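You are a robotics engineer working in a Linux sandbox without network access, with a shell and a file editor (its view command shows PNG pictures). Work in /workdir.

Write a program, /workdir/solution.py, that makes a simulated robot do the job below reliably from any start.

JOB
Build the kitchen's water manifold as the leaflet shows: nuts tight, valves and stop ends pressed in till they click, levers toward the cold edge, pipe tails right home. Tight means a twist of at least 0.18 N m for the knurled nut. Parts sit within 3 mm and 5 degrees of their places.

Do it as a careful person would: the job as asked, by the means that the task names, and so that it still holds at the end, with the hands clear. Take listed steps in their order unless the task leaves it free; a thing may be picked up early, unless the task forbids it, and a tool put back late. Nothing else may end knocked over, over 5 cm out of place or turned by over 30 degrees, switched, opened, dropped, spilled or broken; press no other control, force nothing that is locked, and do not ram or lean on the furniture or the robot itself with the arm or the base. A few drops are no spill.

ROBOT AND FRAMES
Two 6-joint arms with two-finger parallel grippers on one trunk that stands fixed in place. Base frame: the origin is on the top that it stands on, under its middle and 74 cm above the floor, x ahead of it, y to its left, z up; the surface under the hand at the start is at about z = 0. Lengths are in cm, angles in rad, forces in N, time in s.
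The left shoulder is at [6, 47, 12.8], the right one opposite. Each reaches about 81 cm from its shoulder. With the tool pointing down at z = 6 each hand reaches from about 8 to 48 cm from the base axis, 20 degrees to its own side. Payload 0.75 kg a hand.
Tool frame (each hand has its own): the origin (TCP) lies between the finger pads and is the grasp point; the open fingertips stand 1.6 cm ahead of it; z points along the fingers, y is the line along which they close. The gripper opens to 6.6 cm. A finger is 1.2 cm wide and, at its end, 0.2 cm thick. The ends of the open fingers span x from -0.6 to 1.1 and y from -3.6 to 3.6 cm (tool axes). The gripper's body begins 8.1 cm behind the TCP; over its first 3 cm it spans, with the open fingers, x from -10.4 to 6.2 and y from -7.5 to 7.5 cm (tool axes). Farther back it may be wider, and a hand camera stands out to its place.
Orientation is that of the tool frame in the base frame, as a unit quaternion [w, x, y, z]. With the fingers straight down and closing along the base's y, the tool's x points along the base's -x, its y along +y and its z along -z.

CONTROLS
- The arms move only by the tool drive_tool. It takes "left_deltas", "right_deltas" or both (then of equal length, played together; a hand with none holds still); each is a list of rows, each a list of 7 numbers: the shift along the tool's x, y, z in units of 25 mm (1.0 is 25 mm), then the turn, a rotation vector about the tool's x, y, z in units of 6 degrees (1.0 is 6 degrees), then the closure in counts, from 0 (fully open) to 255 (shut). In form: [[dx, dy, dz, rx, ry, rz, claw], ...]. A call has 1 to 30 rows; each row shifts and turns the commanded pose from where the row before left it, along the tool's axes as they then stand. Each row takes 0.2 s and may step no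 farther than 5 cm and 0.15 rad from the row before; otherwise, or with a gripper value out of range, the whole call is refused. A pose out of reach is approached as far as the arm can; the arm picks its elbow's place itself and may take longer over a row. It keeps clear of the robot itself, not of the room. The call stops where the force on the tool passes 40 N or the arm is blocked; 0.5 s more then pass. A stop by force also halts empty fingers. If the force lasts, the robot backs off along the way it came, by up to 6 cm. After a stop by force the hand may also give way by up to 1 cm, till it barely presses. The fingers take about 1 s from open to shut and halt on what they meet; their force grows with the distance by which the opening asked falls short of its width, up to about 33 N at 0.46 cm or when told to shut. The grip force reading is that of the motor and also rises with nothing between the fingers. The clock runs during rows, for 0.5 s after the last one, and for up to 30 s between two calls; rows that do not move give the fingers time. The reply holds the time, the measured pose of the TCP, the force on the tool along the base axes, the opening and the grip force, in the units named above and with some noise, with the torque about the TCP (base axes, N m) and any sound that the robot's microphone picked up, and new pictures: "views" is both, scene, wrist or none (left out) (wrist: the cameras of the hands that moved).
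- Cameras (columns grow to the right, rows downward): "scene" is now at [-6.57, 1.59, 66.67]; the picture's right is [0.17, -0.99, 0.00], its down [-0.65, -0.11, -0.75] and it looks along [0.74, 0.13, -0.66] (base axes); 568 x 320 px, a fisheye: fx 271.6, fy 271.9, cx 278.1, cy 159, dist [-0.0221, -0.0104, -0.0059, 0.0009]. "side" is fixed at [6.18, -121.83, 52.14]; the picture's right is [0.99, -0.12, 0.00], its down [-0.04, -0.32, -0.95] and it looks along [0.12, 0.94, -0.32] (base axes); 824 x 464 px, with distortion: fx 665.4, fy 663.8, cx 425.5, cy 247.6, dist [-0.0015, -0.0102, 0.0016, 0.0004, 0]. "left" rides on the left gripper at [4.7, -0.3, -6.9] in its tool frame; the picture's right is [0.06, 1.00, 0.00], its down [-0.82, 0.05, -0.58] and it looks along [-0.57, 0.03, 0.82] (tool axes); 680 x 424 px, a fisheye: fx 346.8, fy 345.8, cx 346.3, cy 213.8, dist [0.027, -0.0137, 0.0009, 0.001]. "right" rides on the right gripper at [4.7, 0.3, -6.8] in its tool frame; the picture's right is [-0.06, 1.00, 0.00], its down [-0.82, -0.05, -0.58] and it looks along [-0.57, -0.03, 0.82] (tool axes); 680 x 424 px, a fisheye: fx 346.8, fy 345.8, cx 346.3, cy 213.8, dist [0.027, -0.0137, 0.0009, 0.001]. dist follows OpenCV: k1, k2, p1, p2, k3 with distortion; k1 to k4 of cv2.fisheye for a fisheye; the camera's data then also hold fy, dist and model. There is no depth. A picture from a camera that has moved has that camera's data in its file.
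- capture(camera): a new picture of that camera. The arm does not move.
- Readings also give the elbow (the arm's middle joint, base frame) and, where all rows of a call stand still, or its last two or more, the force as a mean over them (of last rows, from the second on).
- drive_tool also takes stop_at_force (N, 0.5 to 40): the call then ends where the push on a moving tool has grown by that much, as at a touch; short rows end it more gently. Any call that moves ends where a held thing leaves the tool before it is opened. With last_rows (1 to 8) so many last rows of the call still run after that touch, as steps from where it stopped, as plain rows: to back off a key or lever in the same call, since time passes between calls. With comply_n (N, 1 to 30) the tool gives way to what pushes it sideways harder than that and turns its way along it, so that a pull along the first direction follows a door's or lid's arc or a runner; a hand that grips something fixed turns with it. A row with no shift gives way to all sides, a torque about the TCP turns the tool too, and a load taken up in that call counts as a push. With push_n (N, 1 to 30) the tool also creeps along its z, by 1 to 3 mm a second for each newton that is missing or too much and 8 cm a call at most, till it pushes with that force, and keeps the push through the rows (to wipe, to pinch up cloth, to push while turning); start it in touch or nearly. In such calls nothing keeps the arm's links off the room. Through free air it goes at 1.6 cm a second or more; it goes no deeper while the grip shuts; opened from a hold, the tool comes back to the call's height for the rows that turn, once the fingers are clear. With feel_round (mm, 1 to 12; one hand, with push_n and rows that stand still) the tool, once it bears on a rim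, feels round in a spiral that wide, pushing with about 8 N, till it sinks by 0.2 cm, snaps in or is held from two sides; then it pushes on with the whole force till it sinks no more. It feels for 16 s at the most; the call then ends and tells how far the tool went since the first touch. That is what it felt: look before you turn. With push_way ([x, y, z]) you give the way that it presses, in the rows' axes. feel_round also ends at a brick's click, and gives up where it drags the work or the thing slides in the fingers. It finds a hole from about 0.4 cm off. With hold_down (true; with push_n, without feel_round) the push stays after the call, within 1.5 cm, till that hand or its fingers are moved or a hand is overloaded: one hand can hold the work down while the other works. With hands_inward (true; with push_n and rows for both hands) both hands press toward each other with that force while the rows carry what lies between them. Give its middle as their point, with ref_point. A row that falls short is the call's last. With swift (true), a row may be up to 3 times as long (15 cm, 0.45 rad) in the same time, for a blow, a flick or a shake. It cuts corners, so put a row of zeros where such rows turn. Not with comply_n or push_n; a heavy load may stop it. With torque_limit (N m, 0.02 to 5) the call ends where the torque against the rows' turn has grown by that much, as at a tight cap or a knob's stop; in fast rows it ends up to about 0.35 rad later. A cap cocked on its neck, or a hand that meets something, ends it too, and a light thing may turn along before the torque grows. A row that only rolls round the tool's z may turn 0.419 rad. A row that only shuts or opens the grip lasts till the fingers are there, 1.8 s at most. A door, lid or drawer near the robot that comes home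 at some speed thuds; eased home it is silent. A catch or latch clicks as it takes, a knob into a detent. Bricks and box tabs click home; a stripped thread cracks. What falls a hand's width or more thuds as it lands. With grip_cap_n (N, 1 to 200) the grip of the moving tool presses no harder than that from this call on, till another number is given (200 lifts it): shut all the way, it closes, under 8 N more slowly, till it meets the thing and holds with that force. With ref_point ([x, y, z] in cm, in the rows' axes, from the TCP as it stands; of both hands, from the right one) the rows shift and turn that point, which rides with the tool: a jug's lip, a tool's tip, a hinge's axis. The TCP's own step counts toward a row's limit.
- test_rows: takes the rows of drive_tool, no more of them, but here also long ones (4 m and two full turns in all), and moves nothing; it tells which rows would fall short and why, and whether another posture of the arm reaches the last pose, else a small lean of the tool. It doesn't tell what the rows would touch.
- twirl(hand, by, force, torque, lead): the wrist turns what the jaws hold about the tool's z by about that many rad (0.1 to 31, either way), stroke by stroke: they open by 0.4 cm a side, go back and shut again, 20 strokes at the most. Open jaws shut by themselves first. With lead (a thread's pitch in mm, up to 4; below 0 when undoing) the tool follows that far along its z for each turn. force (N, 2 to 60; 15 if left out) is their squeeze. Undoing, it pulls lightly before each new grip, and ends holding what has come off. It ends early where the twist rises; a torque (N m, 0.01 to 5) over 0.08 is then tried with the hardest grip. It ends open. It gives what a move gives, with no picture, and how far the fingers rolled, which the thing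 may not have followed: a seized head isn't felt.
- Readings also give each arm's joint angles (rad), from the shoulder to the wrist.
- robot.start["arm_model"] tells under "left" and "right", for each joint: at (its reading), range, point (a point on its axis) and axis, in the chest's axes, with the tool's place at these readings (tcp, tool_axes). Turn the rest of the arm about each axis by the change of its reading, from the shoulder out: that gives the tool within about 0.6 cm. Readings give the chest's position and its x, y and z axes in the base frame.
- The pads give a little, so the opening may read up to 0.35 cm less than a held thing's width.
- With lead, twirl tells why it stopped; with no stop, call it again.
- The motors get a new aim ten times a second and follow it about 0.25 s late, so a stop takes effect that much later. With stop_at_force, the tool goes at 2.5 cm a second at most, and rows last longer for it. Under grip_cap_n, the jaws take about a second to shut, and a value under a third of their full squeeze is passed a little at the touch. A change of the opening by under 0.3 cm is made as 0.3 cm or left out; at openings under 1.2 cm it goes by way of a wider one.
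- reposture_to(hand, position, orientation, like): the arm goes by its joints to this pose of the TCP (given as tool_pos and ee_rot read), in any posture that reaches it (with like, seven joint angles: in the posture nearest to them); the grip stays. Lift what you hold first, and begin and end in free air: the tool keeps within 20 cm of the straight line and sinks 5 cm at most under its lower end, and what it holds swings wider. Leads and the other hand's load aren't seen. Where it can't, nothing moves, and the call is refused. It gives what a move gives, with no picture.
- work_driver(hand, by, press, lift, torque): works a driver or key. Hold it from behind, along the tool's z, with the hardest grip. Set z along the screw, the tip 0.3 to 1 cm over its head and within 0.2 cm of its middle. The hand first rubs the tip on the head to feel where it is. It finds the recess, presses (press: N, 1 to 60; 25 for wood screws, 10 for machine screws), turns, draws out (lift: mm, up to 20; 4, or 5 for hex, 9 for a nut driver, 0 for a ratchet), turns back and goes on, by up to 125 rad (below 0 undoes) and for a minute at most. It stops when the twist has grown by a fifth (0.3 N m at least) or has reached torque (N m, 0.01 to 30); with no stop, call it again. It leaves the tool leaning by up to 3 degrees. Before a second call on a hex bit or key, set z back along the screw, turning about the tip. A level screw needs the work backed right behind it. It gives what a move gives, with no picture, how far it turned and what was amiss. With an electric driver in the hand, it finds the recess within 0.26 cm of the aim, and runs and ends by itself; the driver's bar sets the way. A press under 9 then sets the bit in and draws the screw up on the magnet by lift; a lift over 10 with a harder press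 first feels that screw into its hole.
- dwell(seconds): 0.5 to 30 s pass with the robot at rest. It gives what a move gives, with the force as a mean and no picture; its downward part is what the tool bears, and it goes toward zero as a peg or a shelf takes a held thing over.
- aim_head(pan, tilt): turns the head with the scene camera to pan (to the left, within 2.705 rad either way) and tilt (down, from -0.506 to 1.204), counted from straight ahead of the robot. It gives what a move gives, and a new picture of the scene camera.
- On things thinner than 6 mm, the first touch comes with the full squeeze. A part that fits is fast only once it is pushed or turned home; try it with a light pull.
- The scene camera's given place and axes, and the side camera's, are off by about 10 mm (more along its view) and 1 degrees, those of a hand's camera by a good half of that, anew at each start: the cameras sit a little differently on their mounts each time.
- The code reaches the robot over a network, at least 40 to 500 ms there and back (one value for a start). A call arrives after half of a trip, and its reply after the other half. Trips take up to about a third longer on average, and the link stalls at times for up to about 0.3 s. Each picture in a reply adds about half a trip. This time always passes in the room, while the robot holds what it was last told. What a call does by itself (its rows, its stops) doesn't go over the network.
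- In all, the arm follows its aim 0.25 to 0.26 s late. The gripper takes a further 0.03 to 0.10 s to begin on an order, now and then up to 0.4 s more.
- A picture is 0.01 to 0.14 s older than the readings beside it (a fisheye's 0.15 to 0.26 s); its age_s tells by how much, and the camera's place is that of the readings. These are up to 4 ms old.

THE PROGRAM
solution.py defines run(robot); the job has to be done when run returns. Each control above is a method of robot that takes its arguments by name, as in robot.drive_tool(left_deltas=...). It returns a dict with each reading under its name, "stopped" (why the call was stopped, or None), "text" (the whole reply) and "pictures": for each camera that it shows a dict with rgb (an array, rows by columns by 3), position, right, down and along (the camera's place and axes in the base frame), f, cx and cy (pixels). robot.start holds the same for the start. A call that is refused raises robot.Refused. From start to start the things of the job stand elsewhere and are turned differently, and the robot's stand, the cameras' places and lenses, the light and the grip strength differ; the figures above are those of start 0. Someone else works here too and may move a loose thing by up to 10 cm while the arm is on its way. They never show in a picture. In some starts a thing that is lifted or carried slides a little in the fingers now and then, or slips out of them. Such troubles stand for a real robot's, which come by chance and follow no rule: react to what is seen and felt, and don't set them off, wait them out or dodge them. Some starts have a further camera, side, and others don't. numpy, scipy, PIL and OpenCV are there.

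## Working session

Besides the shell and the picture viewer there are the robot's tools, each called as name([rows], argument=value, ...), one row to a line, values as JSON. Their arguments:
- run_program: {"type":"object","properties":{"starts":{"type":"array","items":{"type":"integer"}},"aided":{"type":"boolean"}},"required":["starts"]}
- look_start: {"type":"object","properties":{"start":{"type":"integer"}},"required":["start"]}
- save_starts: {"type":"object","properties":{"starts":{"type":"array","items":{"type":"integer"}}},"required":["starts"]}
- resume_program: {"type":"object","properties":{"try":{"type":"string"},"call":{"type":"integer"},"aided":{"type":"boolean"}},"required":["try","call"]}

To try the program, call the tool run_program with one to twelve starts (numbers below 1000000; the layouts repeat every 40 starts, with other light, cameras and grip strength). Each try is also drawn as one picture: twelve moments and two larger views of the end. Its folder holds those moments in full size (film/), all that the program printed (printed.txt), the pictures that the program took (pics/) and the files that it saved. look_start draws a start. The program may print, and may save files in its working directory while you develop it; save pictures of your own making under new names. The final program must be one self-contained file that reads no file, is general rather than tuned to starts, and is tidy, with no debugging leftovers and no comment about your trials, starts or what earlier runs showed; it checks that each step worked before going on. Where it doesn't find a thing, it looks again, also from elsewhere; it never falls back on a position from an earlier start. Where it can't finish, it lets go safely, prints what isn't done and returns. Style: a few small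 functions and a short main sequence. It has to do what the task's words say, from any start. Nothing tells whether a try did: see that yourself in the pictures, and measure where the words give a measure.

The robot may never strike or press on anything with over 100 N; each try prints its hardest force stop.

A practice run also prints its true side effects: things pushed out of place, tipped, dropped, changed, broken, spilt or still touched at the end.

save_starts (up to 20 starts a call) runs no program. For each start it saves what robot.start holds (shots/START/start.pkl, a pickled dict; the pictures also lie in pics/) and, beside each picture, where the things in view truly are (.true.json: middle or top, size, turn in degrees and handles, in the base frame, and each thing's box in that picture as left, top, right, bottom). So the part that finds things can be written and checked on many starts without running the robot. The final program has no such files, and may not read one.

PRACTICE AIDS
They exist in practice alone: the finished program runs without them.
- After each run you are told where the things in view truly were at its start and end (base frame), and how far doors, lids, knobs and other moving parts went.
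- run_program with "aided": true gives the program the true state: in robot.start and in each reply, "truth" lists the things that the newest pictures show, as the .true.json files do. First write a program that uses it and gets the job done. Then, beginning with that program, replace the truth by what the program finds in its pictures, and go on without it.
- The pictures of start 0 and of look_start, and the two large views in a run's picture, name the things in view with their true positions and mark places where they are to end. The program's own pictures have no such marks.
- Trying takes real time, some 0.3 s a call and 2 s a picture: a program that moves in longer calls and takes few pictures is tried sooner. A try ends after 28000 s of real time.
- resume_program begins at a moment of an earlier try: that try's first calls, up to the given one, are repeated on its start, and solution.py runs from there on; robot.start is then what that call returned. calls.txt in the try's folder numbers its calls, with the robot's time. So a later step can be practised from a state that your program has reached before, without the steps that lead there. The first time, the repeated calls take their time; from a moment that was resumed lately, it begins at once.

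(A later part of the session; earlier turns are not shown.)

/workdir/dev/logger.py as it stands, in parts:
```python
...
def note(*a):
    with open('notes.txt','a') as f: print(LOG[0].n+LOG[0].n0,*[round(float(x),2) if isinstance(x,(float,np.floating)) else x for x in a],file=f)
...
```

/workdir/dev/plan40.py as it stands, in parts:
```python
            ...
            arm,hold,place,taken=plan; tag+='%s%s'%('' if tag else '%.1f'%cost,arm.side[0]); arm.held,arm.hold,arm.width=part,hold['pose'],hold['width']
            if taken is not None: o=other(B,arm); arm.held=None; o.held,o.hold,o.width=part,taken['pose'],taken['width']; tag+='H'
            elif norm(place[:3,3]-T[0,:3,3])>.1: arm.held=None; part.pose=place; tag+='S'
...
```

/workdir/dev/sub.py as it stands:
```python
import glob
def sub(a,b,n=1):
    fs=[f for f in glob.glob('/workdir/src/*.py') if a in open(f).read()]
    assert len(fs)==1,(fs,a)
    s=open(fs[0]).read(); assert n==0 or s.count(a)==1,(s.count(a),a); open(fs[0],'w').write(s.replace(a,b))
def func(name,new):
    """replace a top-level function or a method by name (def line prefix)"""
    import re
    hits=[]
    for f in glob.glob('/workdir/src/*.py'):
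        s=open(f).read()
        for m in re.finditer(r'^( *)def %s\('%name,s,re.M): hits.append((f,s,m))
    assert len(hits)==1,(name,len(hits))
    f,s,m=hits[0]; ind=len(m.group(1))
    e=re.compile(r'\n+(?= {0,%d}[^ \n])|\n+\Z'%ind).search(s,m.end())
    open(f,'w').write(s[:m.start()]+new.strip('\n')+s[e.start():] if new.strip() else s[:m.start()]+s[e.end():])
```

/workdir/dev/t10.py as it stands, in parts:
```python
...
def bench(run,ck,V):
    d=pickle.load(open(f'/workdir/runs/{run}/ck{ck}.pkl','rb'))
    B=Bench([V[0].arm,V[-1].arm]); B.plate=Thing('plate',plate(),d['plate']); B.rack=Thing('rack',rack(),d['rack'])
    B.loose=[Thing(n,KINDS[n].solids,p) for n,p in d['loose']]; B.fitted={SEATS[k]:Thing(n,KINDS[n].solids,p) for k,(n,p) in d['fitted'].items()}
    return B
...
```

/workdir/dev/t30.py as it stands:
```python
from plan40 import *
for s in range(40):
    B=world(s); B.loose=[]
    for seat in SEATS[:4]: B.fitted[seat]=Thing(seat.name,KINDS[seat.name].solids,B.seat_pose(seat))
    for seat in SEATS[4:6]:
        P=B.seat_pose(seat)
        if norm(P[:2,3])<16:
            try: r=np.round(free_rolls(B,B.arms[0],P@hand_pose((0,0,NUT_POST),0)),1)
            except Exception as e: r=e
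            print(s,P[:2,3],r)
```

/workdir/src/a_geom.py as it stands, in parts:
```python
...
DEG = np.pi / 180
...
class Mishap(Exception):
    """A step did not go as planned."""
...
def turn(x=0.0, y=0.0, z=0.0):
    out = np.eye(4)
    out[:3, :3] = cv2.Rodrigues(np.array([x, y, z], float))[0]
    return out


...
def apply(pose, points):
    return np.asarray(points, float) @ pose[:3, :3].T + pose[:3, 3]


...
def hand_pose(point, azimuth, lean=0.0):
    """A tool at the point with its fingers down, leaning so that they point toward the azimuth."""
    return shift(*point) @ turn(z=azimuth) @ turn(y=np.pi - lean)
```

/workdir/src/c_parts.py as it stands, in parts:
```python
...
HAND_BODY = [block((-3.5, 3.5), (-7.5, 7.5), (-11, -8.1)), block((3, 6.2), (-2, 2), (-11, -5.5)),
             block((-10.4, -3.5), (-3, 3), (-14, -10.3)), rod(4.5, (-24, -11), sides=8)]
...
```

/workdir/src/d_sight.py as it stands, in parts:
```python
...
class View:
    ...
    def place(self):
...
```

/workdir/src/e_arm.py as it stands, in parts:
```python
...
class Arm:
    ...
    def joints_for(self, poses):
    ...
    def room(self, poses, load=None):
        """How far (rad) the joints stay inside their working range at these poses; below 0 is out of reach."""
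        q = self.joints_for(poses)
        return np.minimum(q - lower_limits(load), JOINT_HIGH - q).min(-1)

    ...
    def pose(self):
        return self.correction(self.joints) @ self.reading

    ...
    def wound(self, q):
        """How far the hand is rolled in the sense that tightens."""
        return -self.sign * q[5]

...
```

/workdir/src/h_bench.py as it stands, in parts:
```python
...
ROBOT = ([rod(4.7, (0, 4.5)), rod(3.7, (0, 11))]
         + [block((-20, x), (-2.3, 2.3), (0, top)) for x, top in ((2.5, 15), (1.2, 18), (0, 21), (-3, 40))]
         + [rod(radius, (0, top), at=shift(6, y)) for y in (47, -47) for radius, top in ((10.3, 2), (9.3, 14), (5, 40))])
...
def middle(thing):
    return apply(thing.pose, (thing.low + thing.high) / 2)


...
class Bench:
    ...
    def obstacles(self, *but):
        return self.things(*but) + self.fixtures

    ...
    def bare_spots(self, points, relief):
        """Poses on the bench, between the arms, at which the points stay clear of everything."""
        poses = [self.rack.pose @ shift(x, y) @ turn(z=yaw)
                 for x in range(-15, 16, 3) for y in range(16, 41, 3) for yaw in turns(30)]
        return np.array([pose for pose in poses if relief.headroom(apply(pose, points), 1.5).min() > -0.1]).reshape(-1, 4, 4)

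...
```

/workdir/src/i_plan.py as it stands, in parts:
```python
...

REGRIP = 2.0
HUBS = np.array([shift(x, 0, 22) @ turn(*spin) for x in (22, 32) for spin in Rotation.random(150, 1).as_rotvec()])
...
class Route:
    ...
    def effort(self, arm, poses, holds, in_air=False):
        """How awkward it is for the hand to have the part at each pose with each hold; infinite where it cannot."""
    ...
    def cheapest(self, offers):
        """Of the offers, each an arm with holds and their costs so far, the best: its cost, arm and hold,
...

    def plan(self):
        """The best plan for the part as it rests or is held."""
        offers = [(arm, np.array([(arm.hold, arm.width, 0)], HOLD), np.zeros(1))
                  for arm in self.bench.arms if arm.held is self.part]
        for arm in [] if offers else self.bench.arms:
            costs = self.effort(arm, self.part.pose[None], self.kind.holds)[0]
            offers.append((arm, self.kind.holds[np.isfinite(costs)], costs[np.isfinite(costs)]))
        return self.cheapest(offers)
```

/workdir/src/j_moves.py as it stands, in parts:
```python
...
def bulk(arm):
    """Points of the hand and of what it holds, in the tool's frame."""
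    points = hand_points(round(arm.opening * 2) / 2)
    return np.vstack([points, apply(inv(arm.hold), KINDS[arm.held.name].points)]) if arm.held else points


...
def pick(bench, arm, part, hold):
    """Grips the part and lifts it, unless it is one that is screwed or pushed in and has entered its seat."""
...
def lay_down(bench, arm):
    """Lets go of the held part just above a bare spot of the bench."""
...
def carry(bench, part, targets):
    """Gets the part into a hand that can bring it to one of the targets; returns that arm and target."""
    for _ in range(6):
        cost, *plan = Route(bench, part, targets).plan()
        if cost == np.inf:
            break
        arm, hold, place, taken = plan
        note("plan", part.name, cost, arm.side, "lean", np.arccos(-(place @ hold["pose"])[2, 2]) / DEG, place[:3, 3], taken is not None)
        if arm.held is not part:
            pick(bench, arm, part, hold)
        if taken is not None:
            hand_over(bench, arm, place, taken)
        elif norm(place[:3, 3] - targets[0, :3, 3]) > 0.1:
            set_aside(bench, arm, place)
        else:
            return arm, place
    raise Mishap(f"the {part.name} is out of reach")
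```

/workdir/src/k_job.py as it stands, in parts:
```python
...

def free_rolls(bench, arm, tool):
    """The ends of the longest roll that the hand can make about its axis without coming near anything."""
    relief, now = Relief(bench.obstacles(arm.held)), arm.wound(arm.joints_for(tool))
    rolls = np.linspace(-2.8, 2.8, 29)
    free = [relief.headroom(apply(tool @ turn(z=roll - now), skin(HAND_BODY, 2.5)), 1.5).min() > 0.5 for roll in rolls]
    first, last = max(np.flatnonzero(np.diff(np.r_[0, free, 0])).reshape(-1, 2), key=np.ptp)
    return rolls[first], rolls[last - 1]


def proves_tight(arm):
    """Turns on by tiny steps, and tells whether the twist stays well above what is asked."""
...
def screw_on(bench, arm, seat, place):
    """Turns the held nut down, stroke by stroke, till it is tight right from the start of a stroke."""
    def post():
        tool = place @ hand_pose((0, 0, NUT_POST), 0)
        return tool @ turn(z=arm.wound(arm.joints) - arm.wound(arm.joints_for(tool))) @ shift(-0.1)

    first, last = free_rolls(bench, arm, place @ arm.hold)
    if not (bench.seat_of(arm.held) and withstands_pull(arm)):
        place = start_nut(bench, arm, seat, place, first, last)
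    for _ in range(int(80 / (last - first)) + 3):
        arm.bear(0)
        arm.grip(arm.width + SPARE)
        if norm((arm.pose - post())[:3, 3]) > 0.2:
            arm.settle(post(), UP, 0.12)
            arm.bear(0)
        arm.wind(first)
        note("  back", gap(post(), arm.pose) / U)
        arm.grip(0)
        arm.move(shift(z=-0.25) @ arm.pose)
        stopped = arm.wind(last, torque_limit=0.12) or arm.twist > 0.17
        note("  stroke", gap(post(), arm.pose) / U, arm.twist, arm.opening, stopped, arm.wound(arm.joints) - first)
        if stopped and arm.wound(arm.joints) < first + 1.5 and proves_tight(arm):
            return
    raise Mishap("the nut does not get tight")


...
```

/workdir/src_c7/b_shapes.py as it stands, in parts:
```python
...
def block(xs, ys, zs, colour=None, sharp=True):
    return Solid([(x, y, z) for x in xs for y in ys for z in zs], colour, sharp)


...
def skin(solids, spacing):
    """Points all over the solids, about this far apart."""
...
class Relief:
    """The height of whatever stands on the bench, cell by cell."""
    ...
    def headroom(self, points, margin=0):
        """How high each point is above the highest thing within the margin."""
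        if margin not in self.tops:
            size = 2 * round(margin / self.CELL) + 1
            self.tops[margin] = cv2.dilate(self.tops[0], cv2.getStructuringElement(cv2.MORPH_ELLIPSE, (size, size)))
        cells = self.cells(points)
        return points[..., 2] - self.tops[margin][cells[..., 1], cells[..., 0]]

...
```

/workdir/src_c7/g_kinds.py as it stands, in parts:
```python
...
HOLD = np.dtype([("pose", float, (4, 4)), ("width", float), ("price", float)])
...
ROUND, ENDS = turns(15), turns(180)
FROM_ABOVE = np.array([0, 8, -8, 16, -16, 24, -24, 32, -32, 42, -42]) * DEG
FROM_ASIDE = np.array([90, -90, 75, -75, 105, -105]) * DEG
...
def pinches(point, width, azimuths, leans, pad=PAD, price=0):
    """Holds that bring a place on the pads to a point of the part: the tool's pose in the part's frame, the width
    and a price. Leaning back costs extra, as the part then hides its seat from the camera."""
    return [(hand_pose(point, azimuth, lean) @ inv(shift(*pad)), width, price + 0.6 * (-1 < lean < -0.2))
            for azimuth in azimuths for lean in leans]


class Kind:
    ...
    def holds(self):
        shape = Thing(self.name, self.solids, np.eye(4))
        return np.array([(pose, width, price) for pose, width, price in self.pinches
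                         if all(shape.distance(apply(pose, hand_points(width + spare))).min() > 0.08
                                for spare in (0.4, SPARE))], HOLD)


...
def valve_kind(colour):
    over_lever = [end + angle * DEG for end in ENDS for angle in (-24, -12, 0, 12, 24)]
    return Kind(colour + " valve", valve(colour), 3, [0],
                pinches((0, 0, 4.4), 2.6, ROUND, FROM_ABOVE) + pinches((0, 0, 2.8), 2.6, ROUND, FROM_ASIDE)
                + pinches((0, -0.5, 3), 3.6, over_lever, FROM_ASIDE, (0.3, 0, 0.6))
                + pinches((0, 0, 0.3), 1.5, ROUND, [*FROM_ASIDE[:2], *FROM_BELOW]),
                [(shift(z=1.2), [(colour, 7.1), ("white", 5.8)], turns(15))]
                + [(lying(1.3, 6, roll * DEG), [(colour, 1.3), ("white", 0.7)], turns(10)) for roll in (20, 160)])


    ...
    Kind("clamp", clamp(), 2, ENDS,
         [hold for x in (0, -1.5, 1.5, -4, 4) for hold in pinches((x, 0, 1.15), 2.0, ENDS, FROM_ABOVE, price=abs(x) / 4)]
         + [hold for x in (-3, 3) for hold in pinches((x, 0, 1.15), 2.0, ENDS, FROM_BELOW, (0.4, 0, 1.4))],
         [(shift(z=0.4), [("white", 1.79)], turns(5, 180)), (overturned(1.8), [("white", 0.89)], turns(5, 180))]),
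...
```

View /workdir/out/a.png

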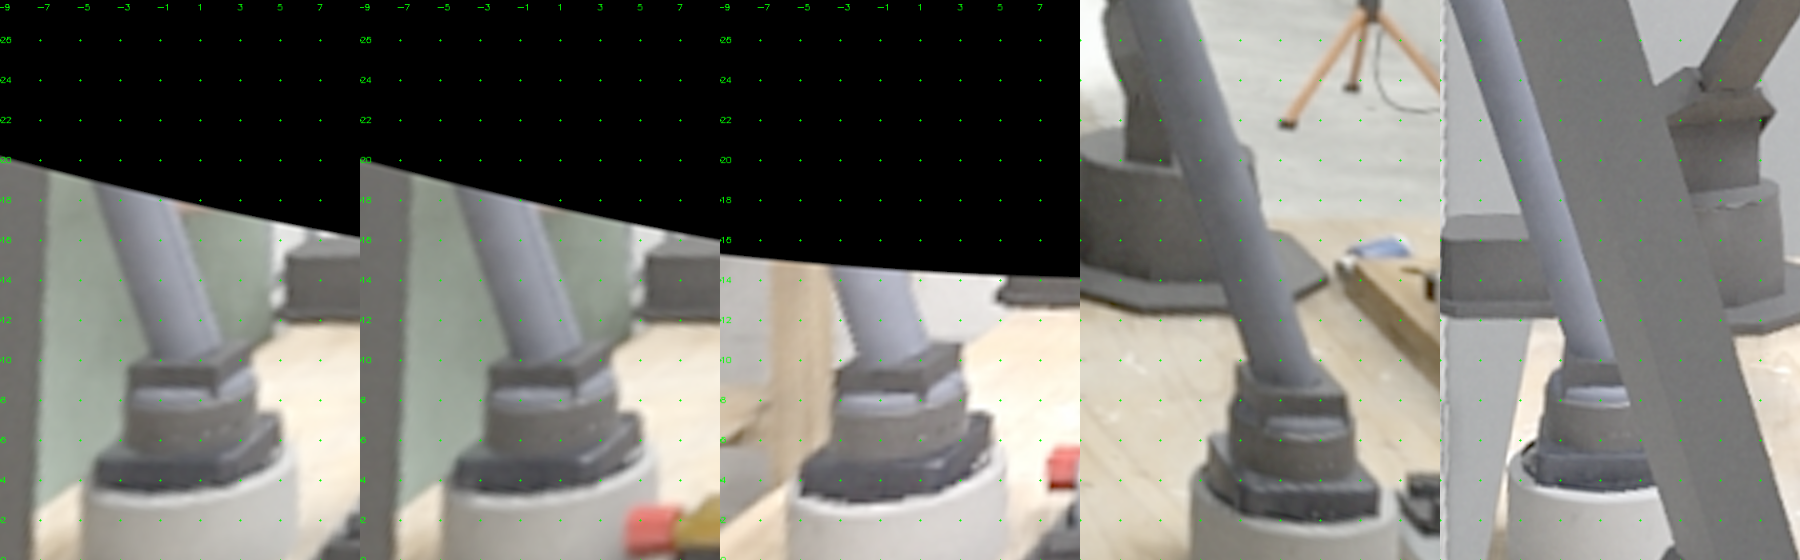

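```bash
cd /workdir; cat > dev/e4.py <<'E'
from sub import *
sub('''[block((-20, x), (-2.3, 2.3), (0, top)) for x, top in ((2.5, 15), (1.2, 18), (0, 21), (-3, 40))]''',
    '''[block((-20, 2 - k / 2), (-1.9, 1.9), (0, 12 + 1.5 * k)) for k in range(20)]''')
sub('''[hold for x in (0, -1.5, 1.5, -4, 4) for hold in pinches((x, 0, 1.15), 2.0, ENDS, FROM_ABOVE, price=abs(x) / 4)]
''','''[hold for x in (0, -1.5, 1.5) for hold in pinches((x, 0, 1.15), 2.0, ENDS, FROM_ABOVE, price=abs(x) / 4)]
         + [hold for x in (-4, 4) for hold in pinches((x, 0, 1.15), 2.0, ENDS, FROM_ABOVE, (0.3, 0, 1.25), 1.2)]
''')
sub('''+ pinches((0, 0, 2.8), 2.6, ROUND, FROM_ASIDE)
''','''
                + [hold for z in (2.8, 5.5) for hold in pinches((0, 0, z), 2.6, ROUND, FROM_ASIDE)]
''')
sub('ROUND, FROM_ABOVE) \n','ROUND, FROM_ABOVE)\n')
func('free_rolls','''def free_rolls(bench, arm, tool):
    """The ends of the longest roll that the hand can make about its axis without coming near anything."""
    relief, now = Relief(bench.obstacles(arm.held)), arm.wound(arm.joints_for(tool))
    rolls = np.linspace(-2.8, 2.8, 57)
    free = [relief.headroom(apply(tool @ turn(z=roll - now), skin(HAND_BODY, 1.5)), 1.2).min() > 0 for roll in rolls]
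    first, last = max(np.flatnonzero(np.diff(np.r_[0, free, 0])).reshape(-1, 2), key=np.ptp, default=(0, 0))
    if last - first < 5:
        raise Mishap("there is no room to turn the nut")
    return rolls[first], rolls[last - 1]
''')
sub('arm.wound(arm.joints) < first + 1.5 and','arm.wound(arm.joints) < first + (last - first) / 3 and')
func('plan','''    def plan(self):
        """The best plan for the part as it rests or is held. Where it has no other, it names no place:
        the part is then to be laid down somewhere else first."""
        offers = [(arm, np.array([(arm.hold, arm.width, 0)], HOLD), np.zeros(1))
                  for arm in self.bench.arms if arm.held is self.part]
        for arm in [] if offers else self.bench.arms:
            costs = self.effort(arm, self.part.pose[None], self.kind.holds)[0]
            offers.append((arm, self.kind.holds[np.isfinite(costs)], costs[np.isfinite(costs)]))
        detours = [(DETOUR + costs.min(), arm, holds[costs.argmin()], None, None) for arm, holds, costs in offers if len(holds)]
        return min(self.cheapest(offers), *detours, (np.inf,), key=lambda plan: plan[0])
''')
sub('REGRIP = 2.0','REGRIP, DETOUR = 2.0, 9.0')
sub('''        note("plan", part.name, cost, arm.side, "lean", np.arccos(-(place @ hold["pose"])[2, 2]) / DEG, place[:3, 3], taken is not None)
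        if arm.held is not part:
            pick(bench, arm, part, hold)
        if taken is not None:''','''        note("plan", part.name, cost, arm.side, "lean", place is None or np.arccos(-(place @ hold["pose"])[2, 2]) / DEG, place is None or place[:3, 3], taken is not None)
        if arm.held is not part:
            pick(bench, arm, part, hold)
        if place is None:
            lay_down(bench, arm)
        elif taken is not None:''')
E
cd dev; python e4.py; python t30.py
python - <<'E'
s=open('plan40.py').read()
s=s.replace("            if taken is not None: o=","            if place is None:\n                tool=hand_pose((0,0,0),0); arm.opening=hold['width']; tool[2,3]=.3-apply(tool,bulk(arm))[:,2].min(); G=B.bare_spots(apply(tool,bulk(arm)),Relief(B.obstacles(part)))@tool; part.pose=G[arm.room(G).argmax()]@inv(arm.hold); arm.held=None; tag+='L'; print(middle(part),part.pose[2,:3])\n            elif taken is not None: o=")
open('plan40.py','w').write(s)
E
echo 4 10 34 2 | OMP_NUM_THREADS=1 xargs -P 2 -n 2 python plan40.py
```

```text
2 [11.84 10.44] [-2.8  2.8]
4 [ 9.3  -0.81] [-1.7 -1.3]
5 [12.69  8.02] [-2.8  2.8]
24 [13.78  2.57] [-2.8  2.8]
34 6s hot:10.1lSl0 col:0.8l8 cla:1.1l16 nut:1.0l6 red:0.8r8 blu:3.1rHl8 sto:1.7r16 pip:1.1r16 pip:0.9r8
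4 7s col:0.7l0 cla:4.1l24 blu:3.3rHl0
10 6s hot:0.7l8 cla:2.0lSr0 nut:2.0lSr0 red:0.9r8 blu:6.9rHl0 pip:1.1r16
2 22s col:1.2l8 blu:1.5l16 blu:2.0r24 red:2.9lHr0 blu:4.5rHl0 sto:1.6r16 pip:2.0l24 pip:2.3r24 pip:2.1r24 pip:0.7r8
```

```bash
cd /workdir; ls; ls src dev; wc -l src/*.py
```

```text
dev
out
pics
runs
shots
solution.py
src
src_c4
src_c5
src_c6
src_c7
src_old
start0
dev:
__pycache__
_res.py
base.py
build.sh
c0.py
cal1.py
cal2.py
cal3.py
dims.py
e1.py
e10.py
e11.py
e12.py
e13.py
e14.py
e15.py
e16.py
e2.py
e3.py
e4.py
e5.py
e6.py
e7.py
e8.py
e9.py
edges.py
ex.py
fing.py
fr.py
fr2.py
fr3.py
full.py
holds.py
j.py
kin.py
lib.py
logger.py
meas.py
mont.py
n.sh
plan40.py
pokes.py
recal.py
res.sh
slid.py
stiff.py
stiff2.py
stiff3.py
sub.py
t1.py
t10.py
t11.py
t12.py
t13.py
t14.py
t15.py
t2.py
t20.py
t21.py
t22.py
t23.py
t24.py
t25.py
t26.py
t27.py
t28.py
t29.py
t3.py
t30.py
t31.py
t4.py
t5.py
t6.py
t7.py
t8.py
t9.py
tab.py
tq.py
tries.py

src:
a_geom.py
b_shapes.py
c_parts.py
d_sight.py
e_arm.py
f_calib.py
g_kinds.py
h_bench.py
i_plan.py
j_moves.py
k_job.py
z_main.py
   74 src/a_geom.py
  119 src/b_shapes.py
   85 src/c_parts.py
  205 src/d_sight.py
  198 src/e_arm.py
   88 src/f_calib.py
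   82 src/g_kinds.py
  203 src/h_bench.py
  102 src/i_plan.py
  270 src/j_moves.py
  220 src/k_job.py
    2 src/z_main.py
 1648 total
```

```bash
cd /workdir; cat src/a_geom.py src/b_shapes.py src/c_parts.py
```

```text
"""Builds the water manifold of the leaflet. Lengths in cm, poses as 4 x 4 matrices in the base frame."""
from collections import namedtuple
from contextlib import suppress
from functools import cache, cached_property
from itertools import product

import cv2
import numpy as np
from numpy.linalg import inv, norm
from scipy.spatial import ConvexHull
from scipy.spatial.transform import Rotation

DEG = np.pi / 180
UP = np.array([0.0, 0.0, 1.0])


class Mishap(Exception):
    """A step did not go as planned."""


# ---------------------------------------------------------------- poses

def turn(x=0.0, y=0.0, z=0.0):
    out = np.eye(4)
    out[:3, :3] = cv2.Rodrigues(np.array([x, y, z], float))[0]
    return out


def shift(x=0.0, y=0.0, z=0.0):
    out = np.eye(4)
    out[:3, 3] = x, y, z
    return out


def step(six):
    """The pose given by a rotation vector and a shift."""
    return shift(*six[3:]) @ turn(*six[:3])


def gap(a, b):
    """The step that leads from pose a to pose b, in a's axes."""
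    d = inv(a) @ b
    return np.r_[Rotation.from_matrix(d[:3, :3]).as_rotvec(), d[:3, 3]]


def apply(pose, points):
    return np.asarray(points, float) @ pose[:3, :3].T + pose[:3, 3]


def unit(v):
    return v / (norm(v, axis=-1, keepdims=True) + 1e-12)


def heading(v):
    return np.arctan2(v[1], v[0])


def turns(every, span=360):
    return np.arange(0, span, every) * DEG


def improve(misses, x, spread, slack):
    """One robust least-squares step for x, which is expected within spread of 0; also the data's certainty."""
    now = misses(x)
    slopes = np.array([misses(x + 1e-4 * nudge) - now for nudge in np.eye(len(x))]).T / 1e-4
    weights = 1 / (4 * (slack ** 2 + now ** 2))
    certainty = slopes.T @ (slopes * weights[:, None])
    return x - np.linalg.solve(certainty + np.diag(spread ** -2.0), slopes.T @ (now * weights) + x / spread ** 2), certainty


def hand_pose(point, azimuth, lean=0.0):
    """A tool at the point with its fingers down, leaning so that they point toward the azimuth."""
    return shift(*point) @ turn(z=azimuth) @ turn(y=np.pi - lean)

# ---------------------------------------------------------------- shapes

COLOURS = {"red": (200, 45, 45), "blue": (45, 85, 170), "copper": (165, 75, 35), "brass": (190, 140, 30),
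           "white": (200, 200, 200), "black": (45, 45, 45), "hole": (5, 5, 5), "wood": (200, 165, 115)}


class Solid:
    """A convex piece of a thing. Its outline is sought in the pictures unless it is not sharp."""

    def __init__(self, corners, colour=None, sharp=True):
        self.corners, self.colour, self.sharp = np.array(corners, float), colour, sharp and colour is not None
        self.faces = np.unique(ConvexHull(self.corners).equations.round(5), axis=0)
        self.middle = self.corners.mean(0)
        self.radius = norm(self.corners - self.middle, axis=1).max()

    def distance(self, points):
        return (points @ self.faces[:, :3].T + self.faces[:, 3]).max(-1)

    def entry(self, eye, rays):
        """How far each ray runs before it meets the solid."""
        near = np.flatnonzero(norm(np.cross(rays, self.middle - eye), axis=1) < self.radius)
        slope = rays[near] @ self.faces[:, :3].T + 1e-12
        run = -(self.faces[:, :3] @ eye + self.faces[:, 3]) / slope
        enter, leave = np.where(slope < 0, run, 0).max(1), np.where(slope > 0, run, np.inf).min(1)
        out = np.full(len(rays), np.inf)
        out[near] = np.where(enter < leave, enter, np.inf)
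        return out

    def outline(self, eye, spacing):
        """Points on the outline as seen from the eye, and the outward normals there."""
        look = unit(self.middle - eye)
        offsets = self.corners - eye
        if (offsets @ look).min() < 0.1:
            return np.zeros((0, 3)), np.zeros((0, 3))
        flat = offsets @ np.linalg.svd(look[None])[2][1:].T / (offsets @ look)[:, None]
        ring = cv2.convexHull(flat.astype(np.float32), returnPoints=False).ravel()
        first, second = self.corners[ring], self.corners[np.roll(ring, -1)]
        across = np.cross(unit(first - eye), unit(second - eye))
        run = np.r_[0, np.cumsum(norm(across, axis=1))]
        side, share = np.divmod(np.interp(np.arange(spacing / 2, run[-1], spacing), run, np.arange(len(run))), 1)
        side = side.astype(int)
        normals = unit(across * -np.sign(across @ look)[:, None])
        return first[side] + share[:, None] * (second - first)[side], normals[side]


def block(xs, ys, zs, colour=None, sharp=True):
    return Solid([(x, y, z) for x in xs for y in ys for z in zs], colour, sharp)


def rod(radius, zs, colour=None, sharp=True, at=np.eye(4), sides=24):
    angles = np.arange(sides) * 2 * np.pi / sides
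    return Solid(apply(at, [(radius * np.cos(a), radius * np.sin(a), z) for a in angles for z in zs]), colour, sharp)


class Thing:
    def __init__(self, name, solids, pose):
        self.name, self.solids, self.pose = name, solids, pose
        corners = np.vstack([solid.corners for solid in solids])
        self.low, self.high = corners.min(0), corners.max(0)

    def at(self, pose):
        return Thing(self.name, self.solids, pose)

    def distance(self, points, colour=None):
        local = apply(inv(self.pose), points)
        return np.min([s.distance(local) for s in self.solids if colour in (None, s.colour)], axis=0)


def skin(solids, spacing):
    """Points all over the solids, about this far apart."""
    points = [solid.corners for solid in solids]
    for corners in points[:]:
        pairs = corners[ConvexHull(corners).simplices[:, [[0, 1], [1, 2], [2, 0]]].reshape(-1, 2)]
        points += [np.linspace(a, b, 2 + int(norm(b - a) / spacing)) for a, b in pairs]
    points = np.vstack(points)
    return points[np.unique(np.round(points / spacing), axis=0, return_index=True)[1]]


def joined(things):
    """The things as one, in the frame of the first."""
    first = things[0]
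    return Thing(first.name, [Solid(apply(inv(first.pose) @ thing.pose, solid.corners), solid.colour, solid.sharp)
                              for thing in things for solid in thing.solids], first.pose)


class Relief:
    """The height of whatever stands on the bench, cell by cell."""
    CELL, CORNER, SIZE = 0.15, np.float32([-20, -75]), (640, 1000)

    def __init__(self, things):
        self.tops = {0: np.zeros(self.SIZE[::-1], np.float32)}
        pieces = [apply(thing.pose, solid.corners) for thing in things for solid in thing.solids]
        for corners in sorted(pieces, key=lambda corners: corners[:, 2].max()):
            cv2.fillConvexPoly(self.tops[0], cv2.convexHull(self.cells(corners)), corners[:, 2].max())

    def cells(self, points):
        return np.clip((points[..., :2] - self.CORNER) / self.CELL, 0, np.float32(self.SIZE) - 1).astype(np.int32)

    def headroom(self, points, margin=0):
        """How high each point is above the highest thing within the margin."""
        if margin not in self.tops:
            size = 2 * round(margin / self.CELL) + 1
            self.tops[margin] = cv2.dilate(self.tops[0], cv2.getStructuringElement(cv2.MORPH_ELLIPSE, (size, size)))
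        cells = self.cells(points)
        return points[..., 2] - self.tops[margin][cells[..., 1], cells[..., 0]]

    def crowding(self, tools, points):
        """A price for each tool pose, which grows as the tool's points come near to things."""
        prices, points = np.zeros(len(tools)), np.float32(points)
        for chunk in np.array_split(np.arange(len(tools)), 1 + len(tools) // 500):
            placed = points @ np.float32(tools[chunk, :3, :3].swapaxes(1, 2)) + np.float32(tools[chunk, None, :3, 3])
            placed[..., 2] += 0.15 + 0.15 * np.minimum(points[:, 2], 0)
            for margin, price in (0.9, 0.15), (0.6, 0.4), (0.3, 1.2), (0.15, 3), (0, np.inf):
                near = self.headroom(placed, margin).min(1) < 0
                chunk, placed = chunk[near], placed[near]
                prices[chunk] = price
        return prices


# ---------------------------------------------------------------- the parts, each in its own frame

def fingers(opening):
    solids = []
    for side in (1, -1):
        tip = [(0.93, -0.03, 1.6), (-0.1, -0.03, 1.6), (0.93, 0.15, 1.5), (-0.1, 0.15, 1.5)]
        waist = [(1.44, 1.6, -1.4), (-1.25, 0.31, -1.4), (1.3, 0.0, -1.4), (-1.0, 1.6, -1.4)]
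        root = [(2.5, 4.2, -6.2), (-3.1, 0.85, -6.2), (2.0, 0.6, -6.2), (-2.5, 4.2, -6.2)]
        for corners, sharp in ((tip + waist, True), (waist + root, False)):
            solids.append(Solid([(x, side * (opening / 2 + y), z) for x, y, z in corners], "black", sharp))
    return solids


HAND_BODY = [block((-3.5, 3.5), (-7.5, 7.5), (-11, -8.1)), block((3, 6.2), (-2, 2), (-11, -5.5)),
             block((-10.4, -3.5), (-3, 3), (-14, -10.3)), rod(4.5, (-24, -11), sides=8)]


@cache
def hand_points(opening):
    return np.vstack([skin(fingers(opening)[::2], 0.6), skin(fingers(opening)[1::2], 1.2), skin(HAND_BODY, 2.5)])


PORTS, ROW, STUD, FLOOR = (-7.2, -2.4, 2.4, 7.2), 4.0, 10.8, 1.4


def plate():
    solids = [block((-13.5, 13.5), (-8.5, 8.5), (0, 0.8), "white", False)]
    for side, colour in ((1, "red"), (-1, "blue")):
        solids += [block((-8.5, 8.5), side * np.array(ys), (0.8, 0.82), colour) for ys in ((2.6, 5.4), (6.7, 8.1))]
        solids.append(rod(0.3, (0.8, 5.4), "white", False, shift(x=side * STUD), 8))
        for xs in (9.6, 12.1), (-12.1, -9.6):
            solids += [block(xs, side * (ROW + np.array(ys)), (0.8, top), "black", False)
                       for ys, top in (((-2, -1.35), 2.8), ((-1.35, 1.35), FLOOR), ((1.35, 2), 2.8))]
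        solids += [block(xs, side * (ROW + np.array([-2, 2])), (0.8, top), "black", False)
                   for xs, top in (((-12.5, -12.1), 1.7), ((12.1, 12.5), 2.8))]
    return solids


def manifold(colour):
    section = [(a * y, 1.3 + b * z) for a in (1, -1) for b in (1, -1) for y, z in ((1.3, 0.87), (0.87, 1.3))]
    along = shift(z=1.3) @ turn(y=np.pi / 2) @ turn(z=np.pi / 6)
    solids = [Solid([(x, y, z) for x in (-12, 12) for y, z in section], "brass"),
              rod(0.75, (-13.2, -12), "brass", False, along, 8), rod(1.3, (-15.25, -13.2), colour, True, along, 6)]
    for x in PORTS:
        solids += [rod(1.19, (3.85, 4.3), colour, True, shift(x)), rod(1.05, (2.6, 3.85), "brass", False, shift(x), 12)]
    return solids


def clamp():
    solids = [block((-5.8, 5.8), (-1, 1), (1.38, 1.4), "white"), block((-5.8, 5.8), (-1, 1), (0.92, 1.38)),
              block((-5.4, 5.4), (-1, 1), (0.9, 0.92), "white"), rod(0.35, (1.4, 1.41), "hole"), rod(0.35, (0.89, 0.9), "hole")]
    for xs in (-5.8, -5.4), (5.4, 5.8):
        solids += [block(xs, (-1, 1), (0.02, 0.92)), block(xs, (-1, 1), (0, 0.02), "white")]
    return solids


def nut():
    return [rod(1.245, (0.5, 1.6), "black"), rod(0.7, (0, 0.5), "black"), rod(0.31, (1.6, 1.61), "hole"),
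            rod(0.31, (-0.01, 0), "hole")]


LEVER = [block((-0.35, 0.35), (-2.35, -1.8), (2.15, 4.75), "white"), block((-0.35, 0.35), (-1.8, -1.2), (2.5, 3.3), "white", False)]


def valve(colour):
    return [rod(0.75, (0, 1.5), "white"), rod(1.27, (1.5, 5.4), colour), rod(1.32, (5.4, 5.85), "white"),
            rod(1.27, (5.85, 6), colour), rod(0.79, (6, 6.01), "hole"), *LEVER]


def stop_end():
    return [rod(1.19, (1.5, 3), "black"), rod(0.75, (0, 1.5), "black")]


def pipe():
    return [rod(0.755, (0, 7), "copper"), rod(0.65, (7, 7.01), "hole"), rod(0.65, (-0.01, 0), "hole")]


HOLES, RACK_TOP = [(6.4 * i, 5.4 * k) for i in range(-1, 2) for k in range(-2, 3)], 2.5


def rack():
    return ([block((-9.6, 9.6), (-13.5, 13.5), (0, RACK_TOP))]
            + [rod(0.85, (RACK_TOP, RACK_TOP + 0.02), "hole", True, shift(*hole), 16) for hole in HOLES])
```

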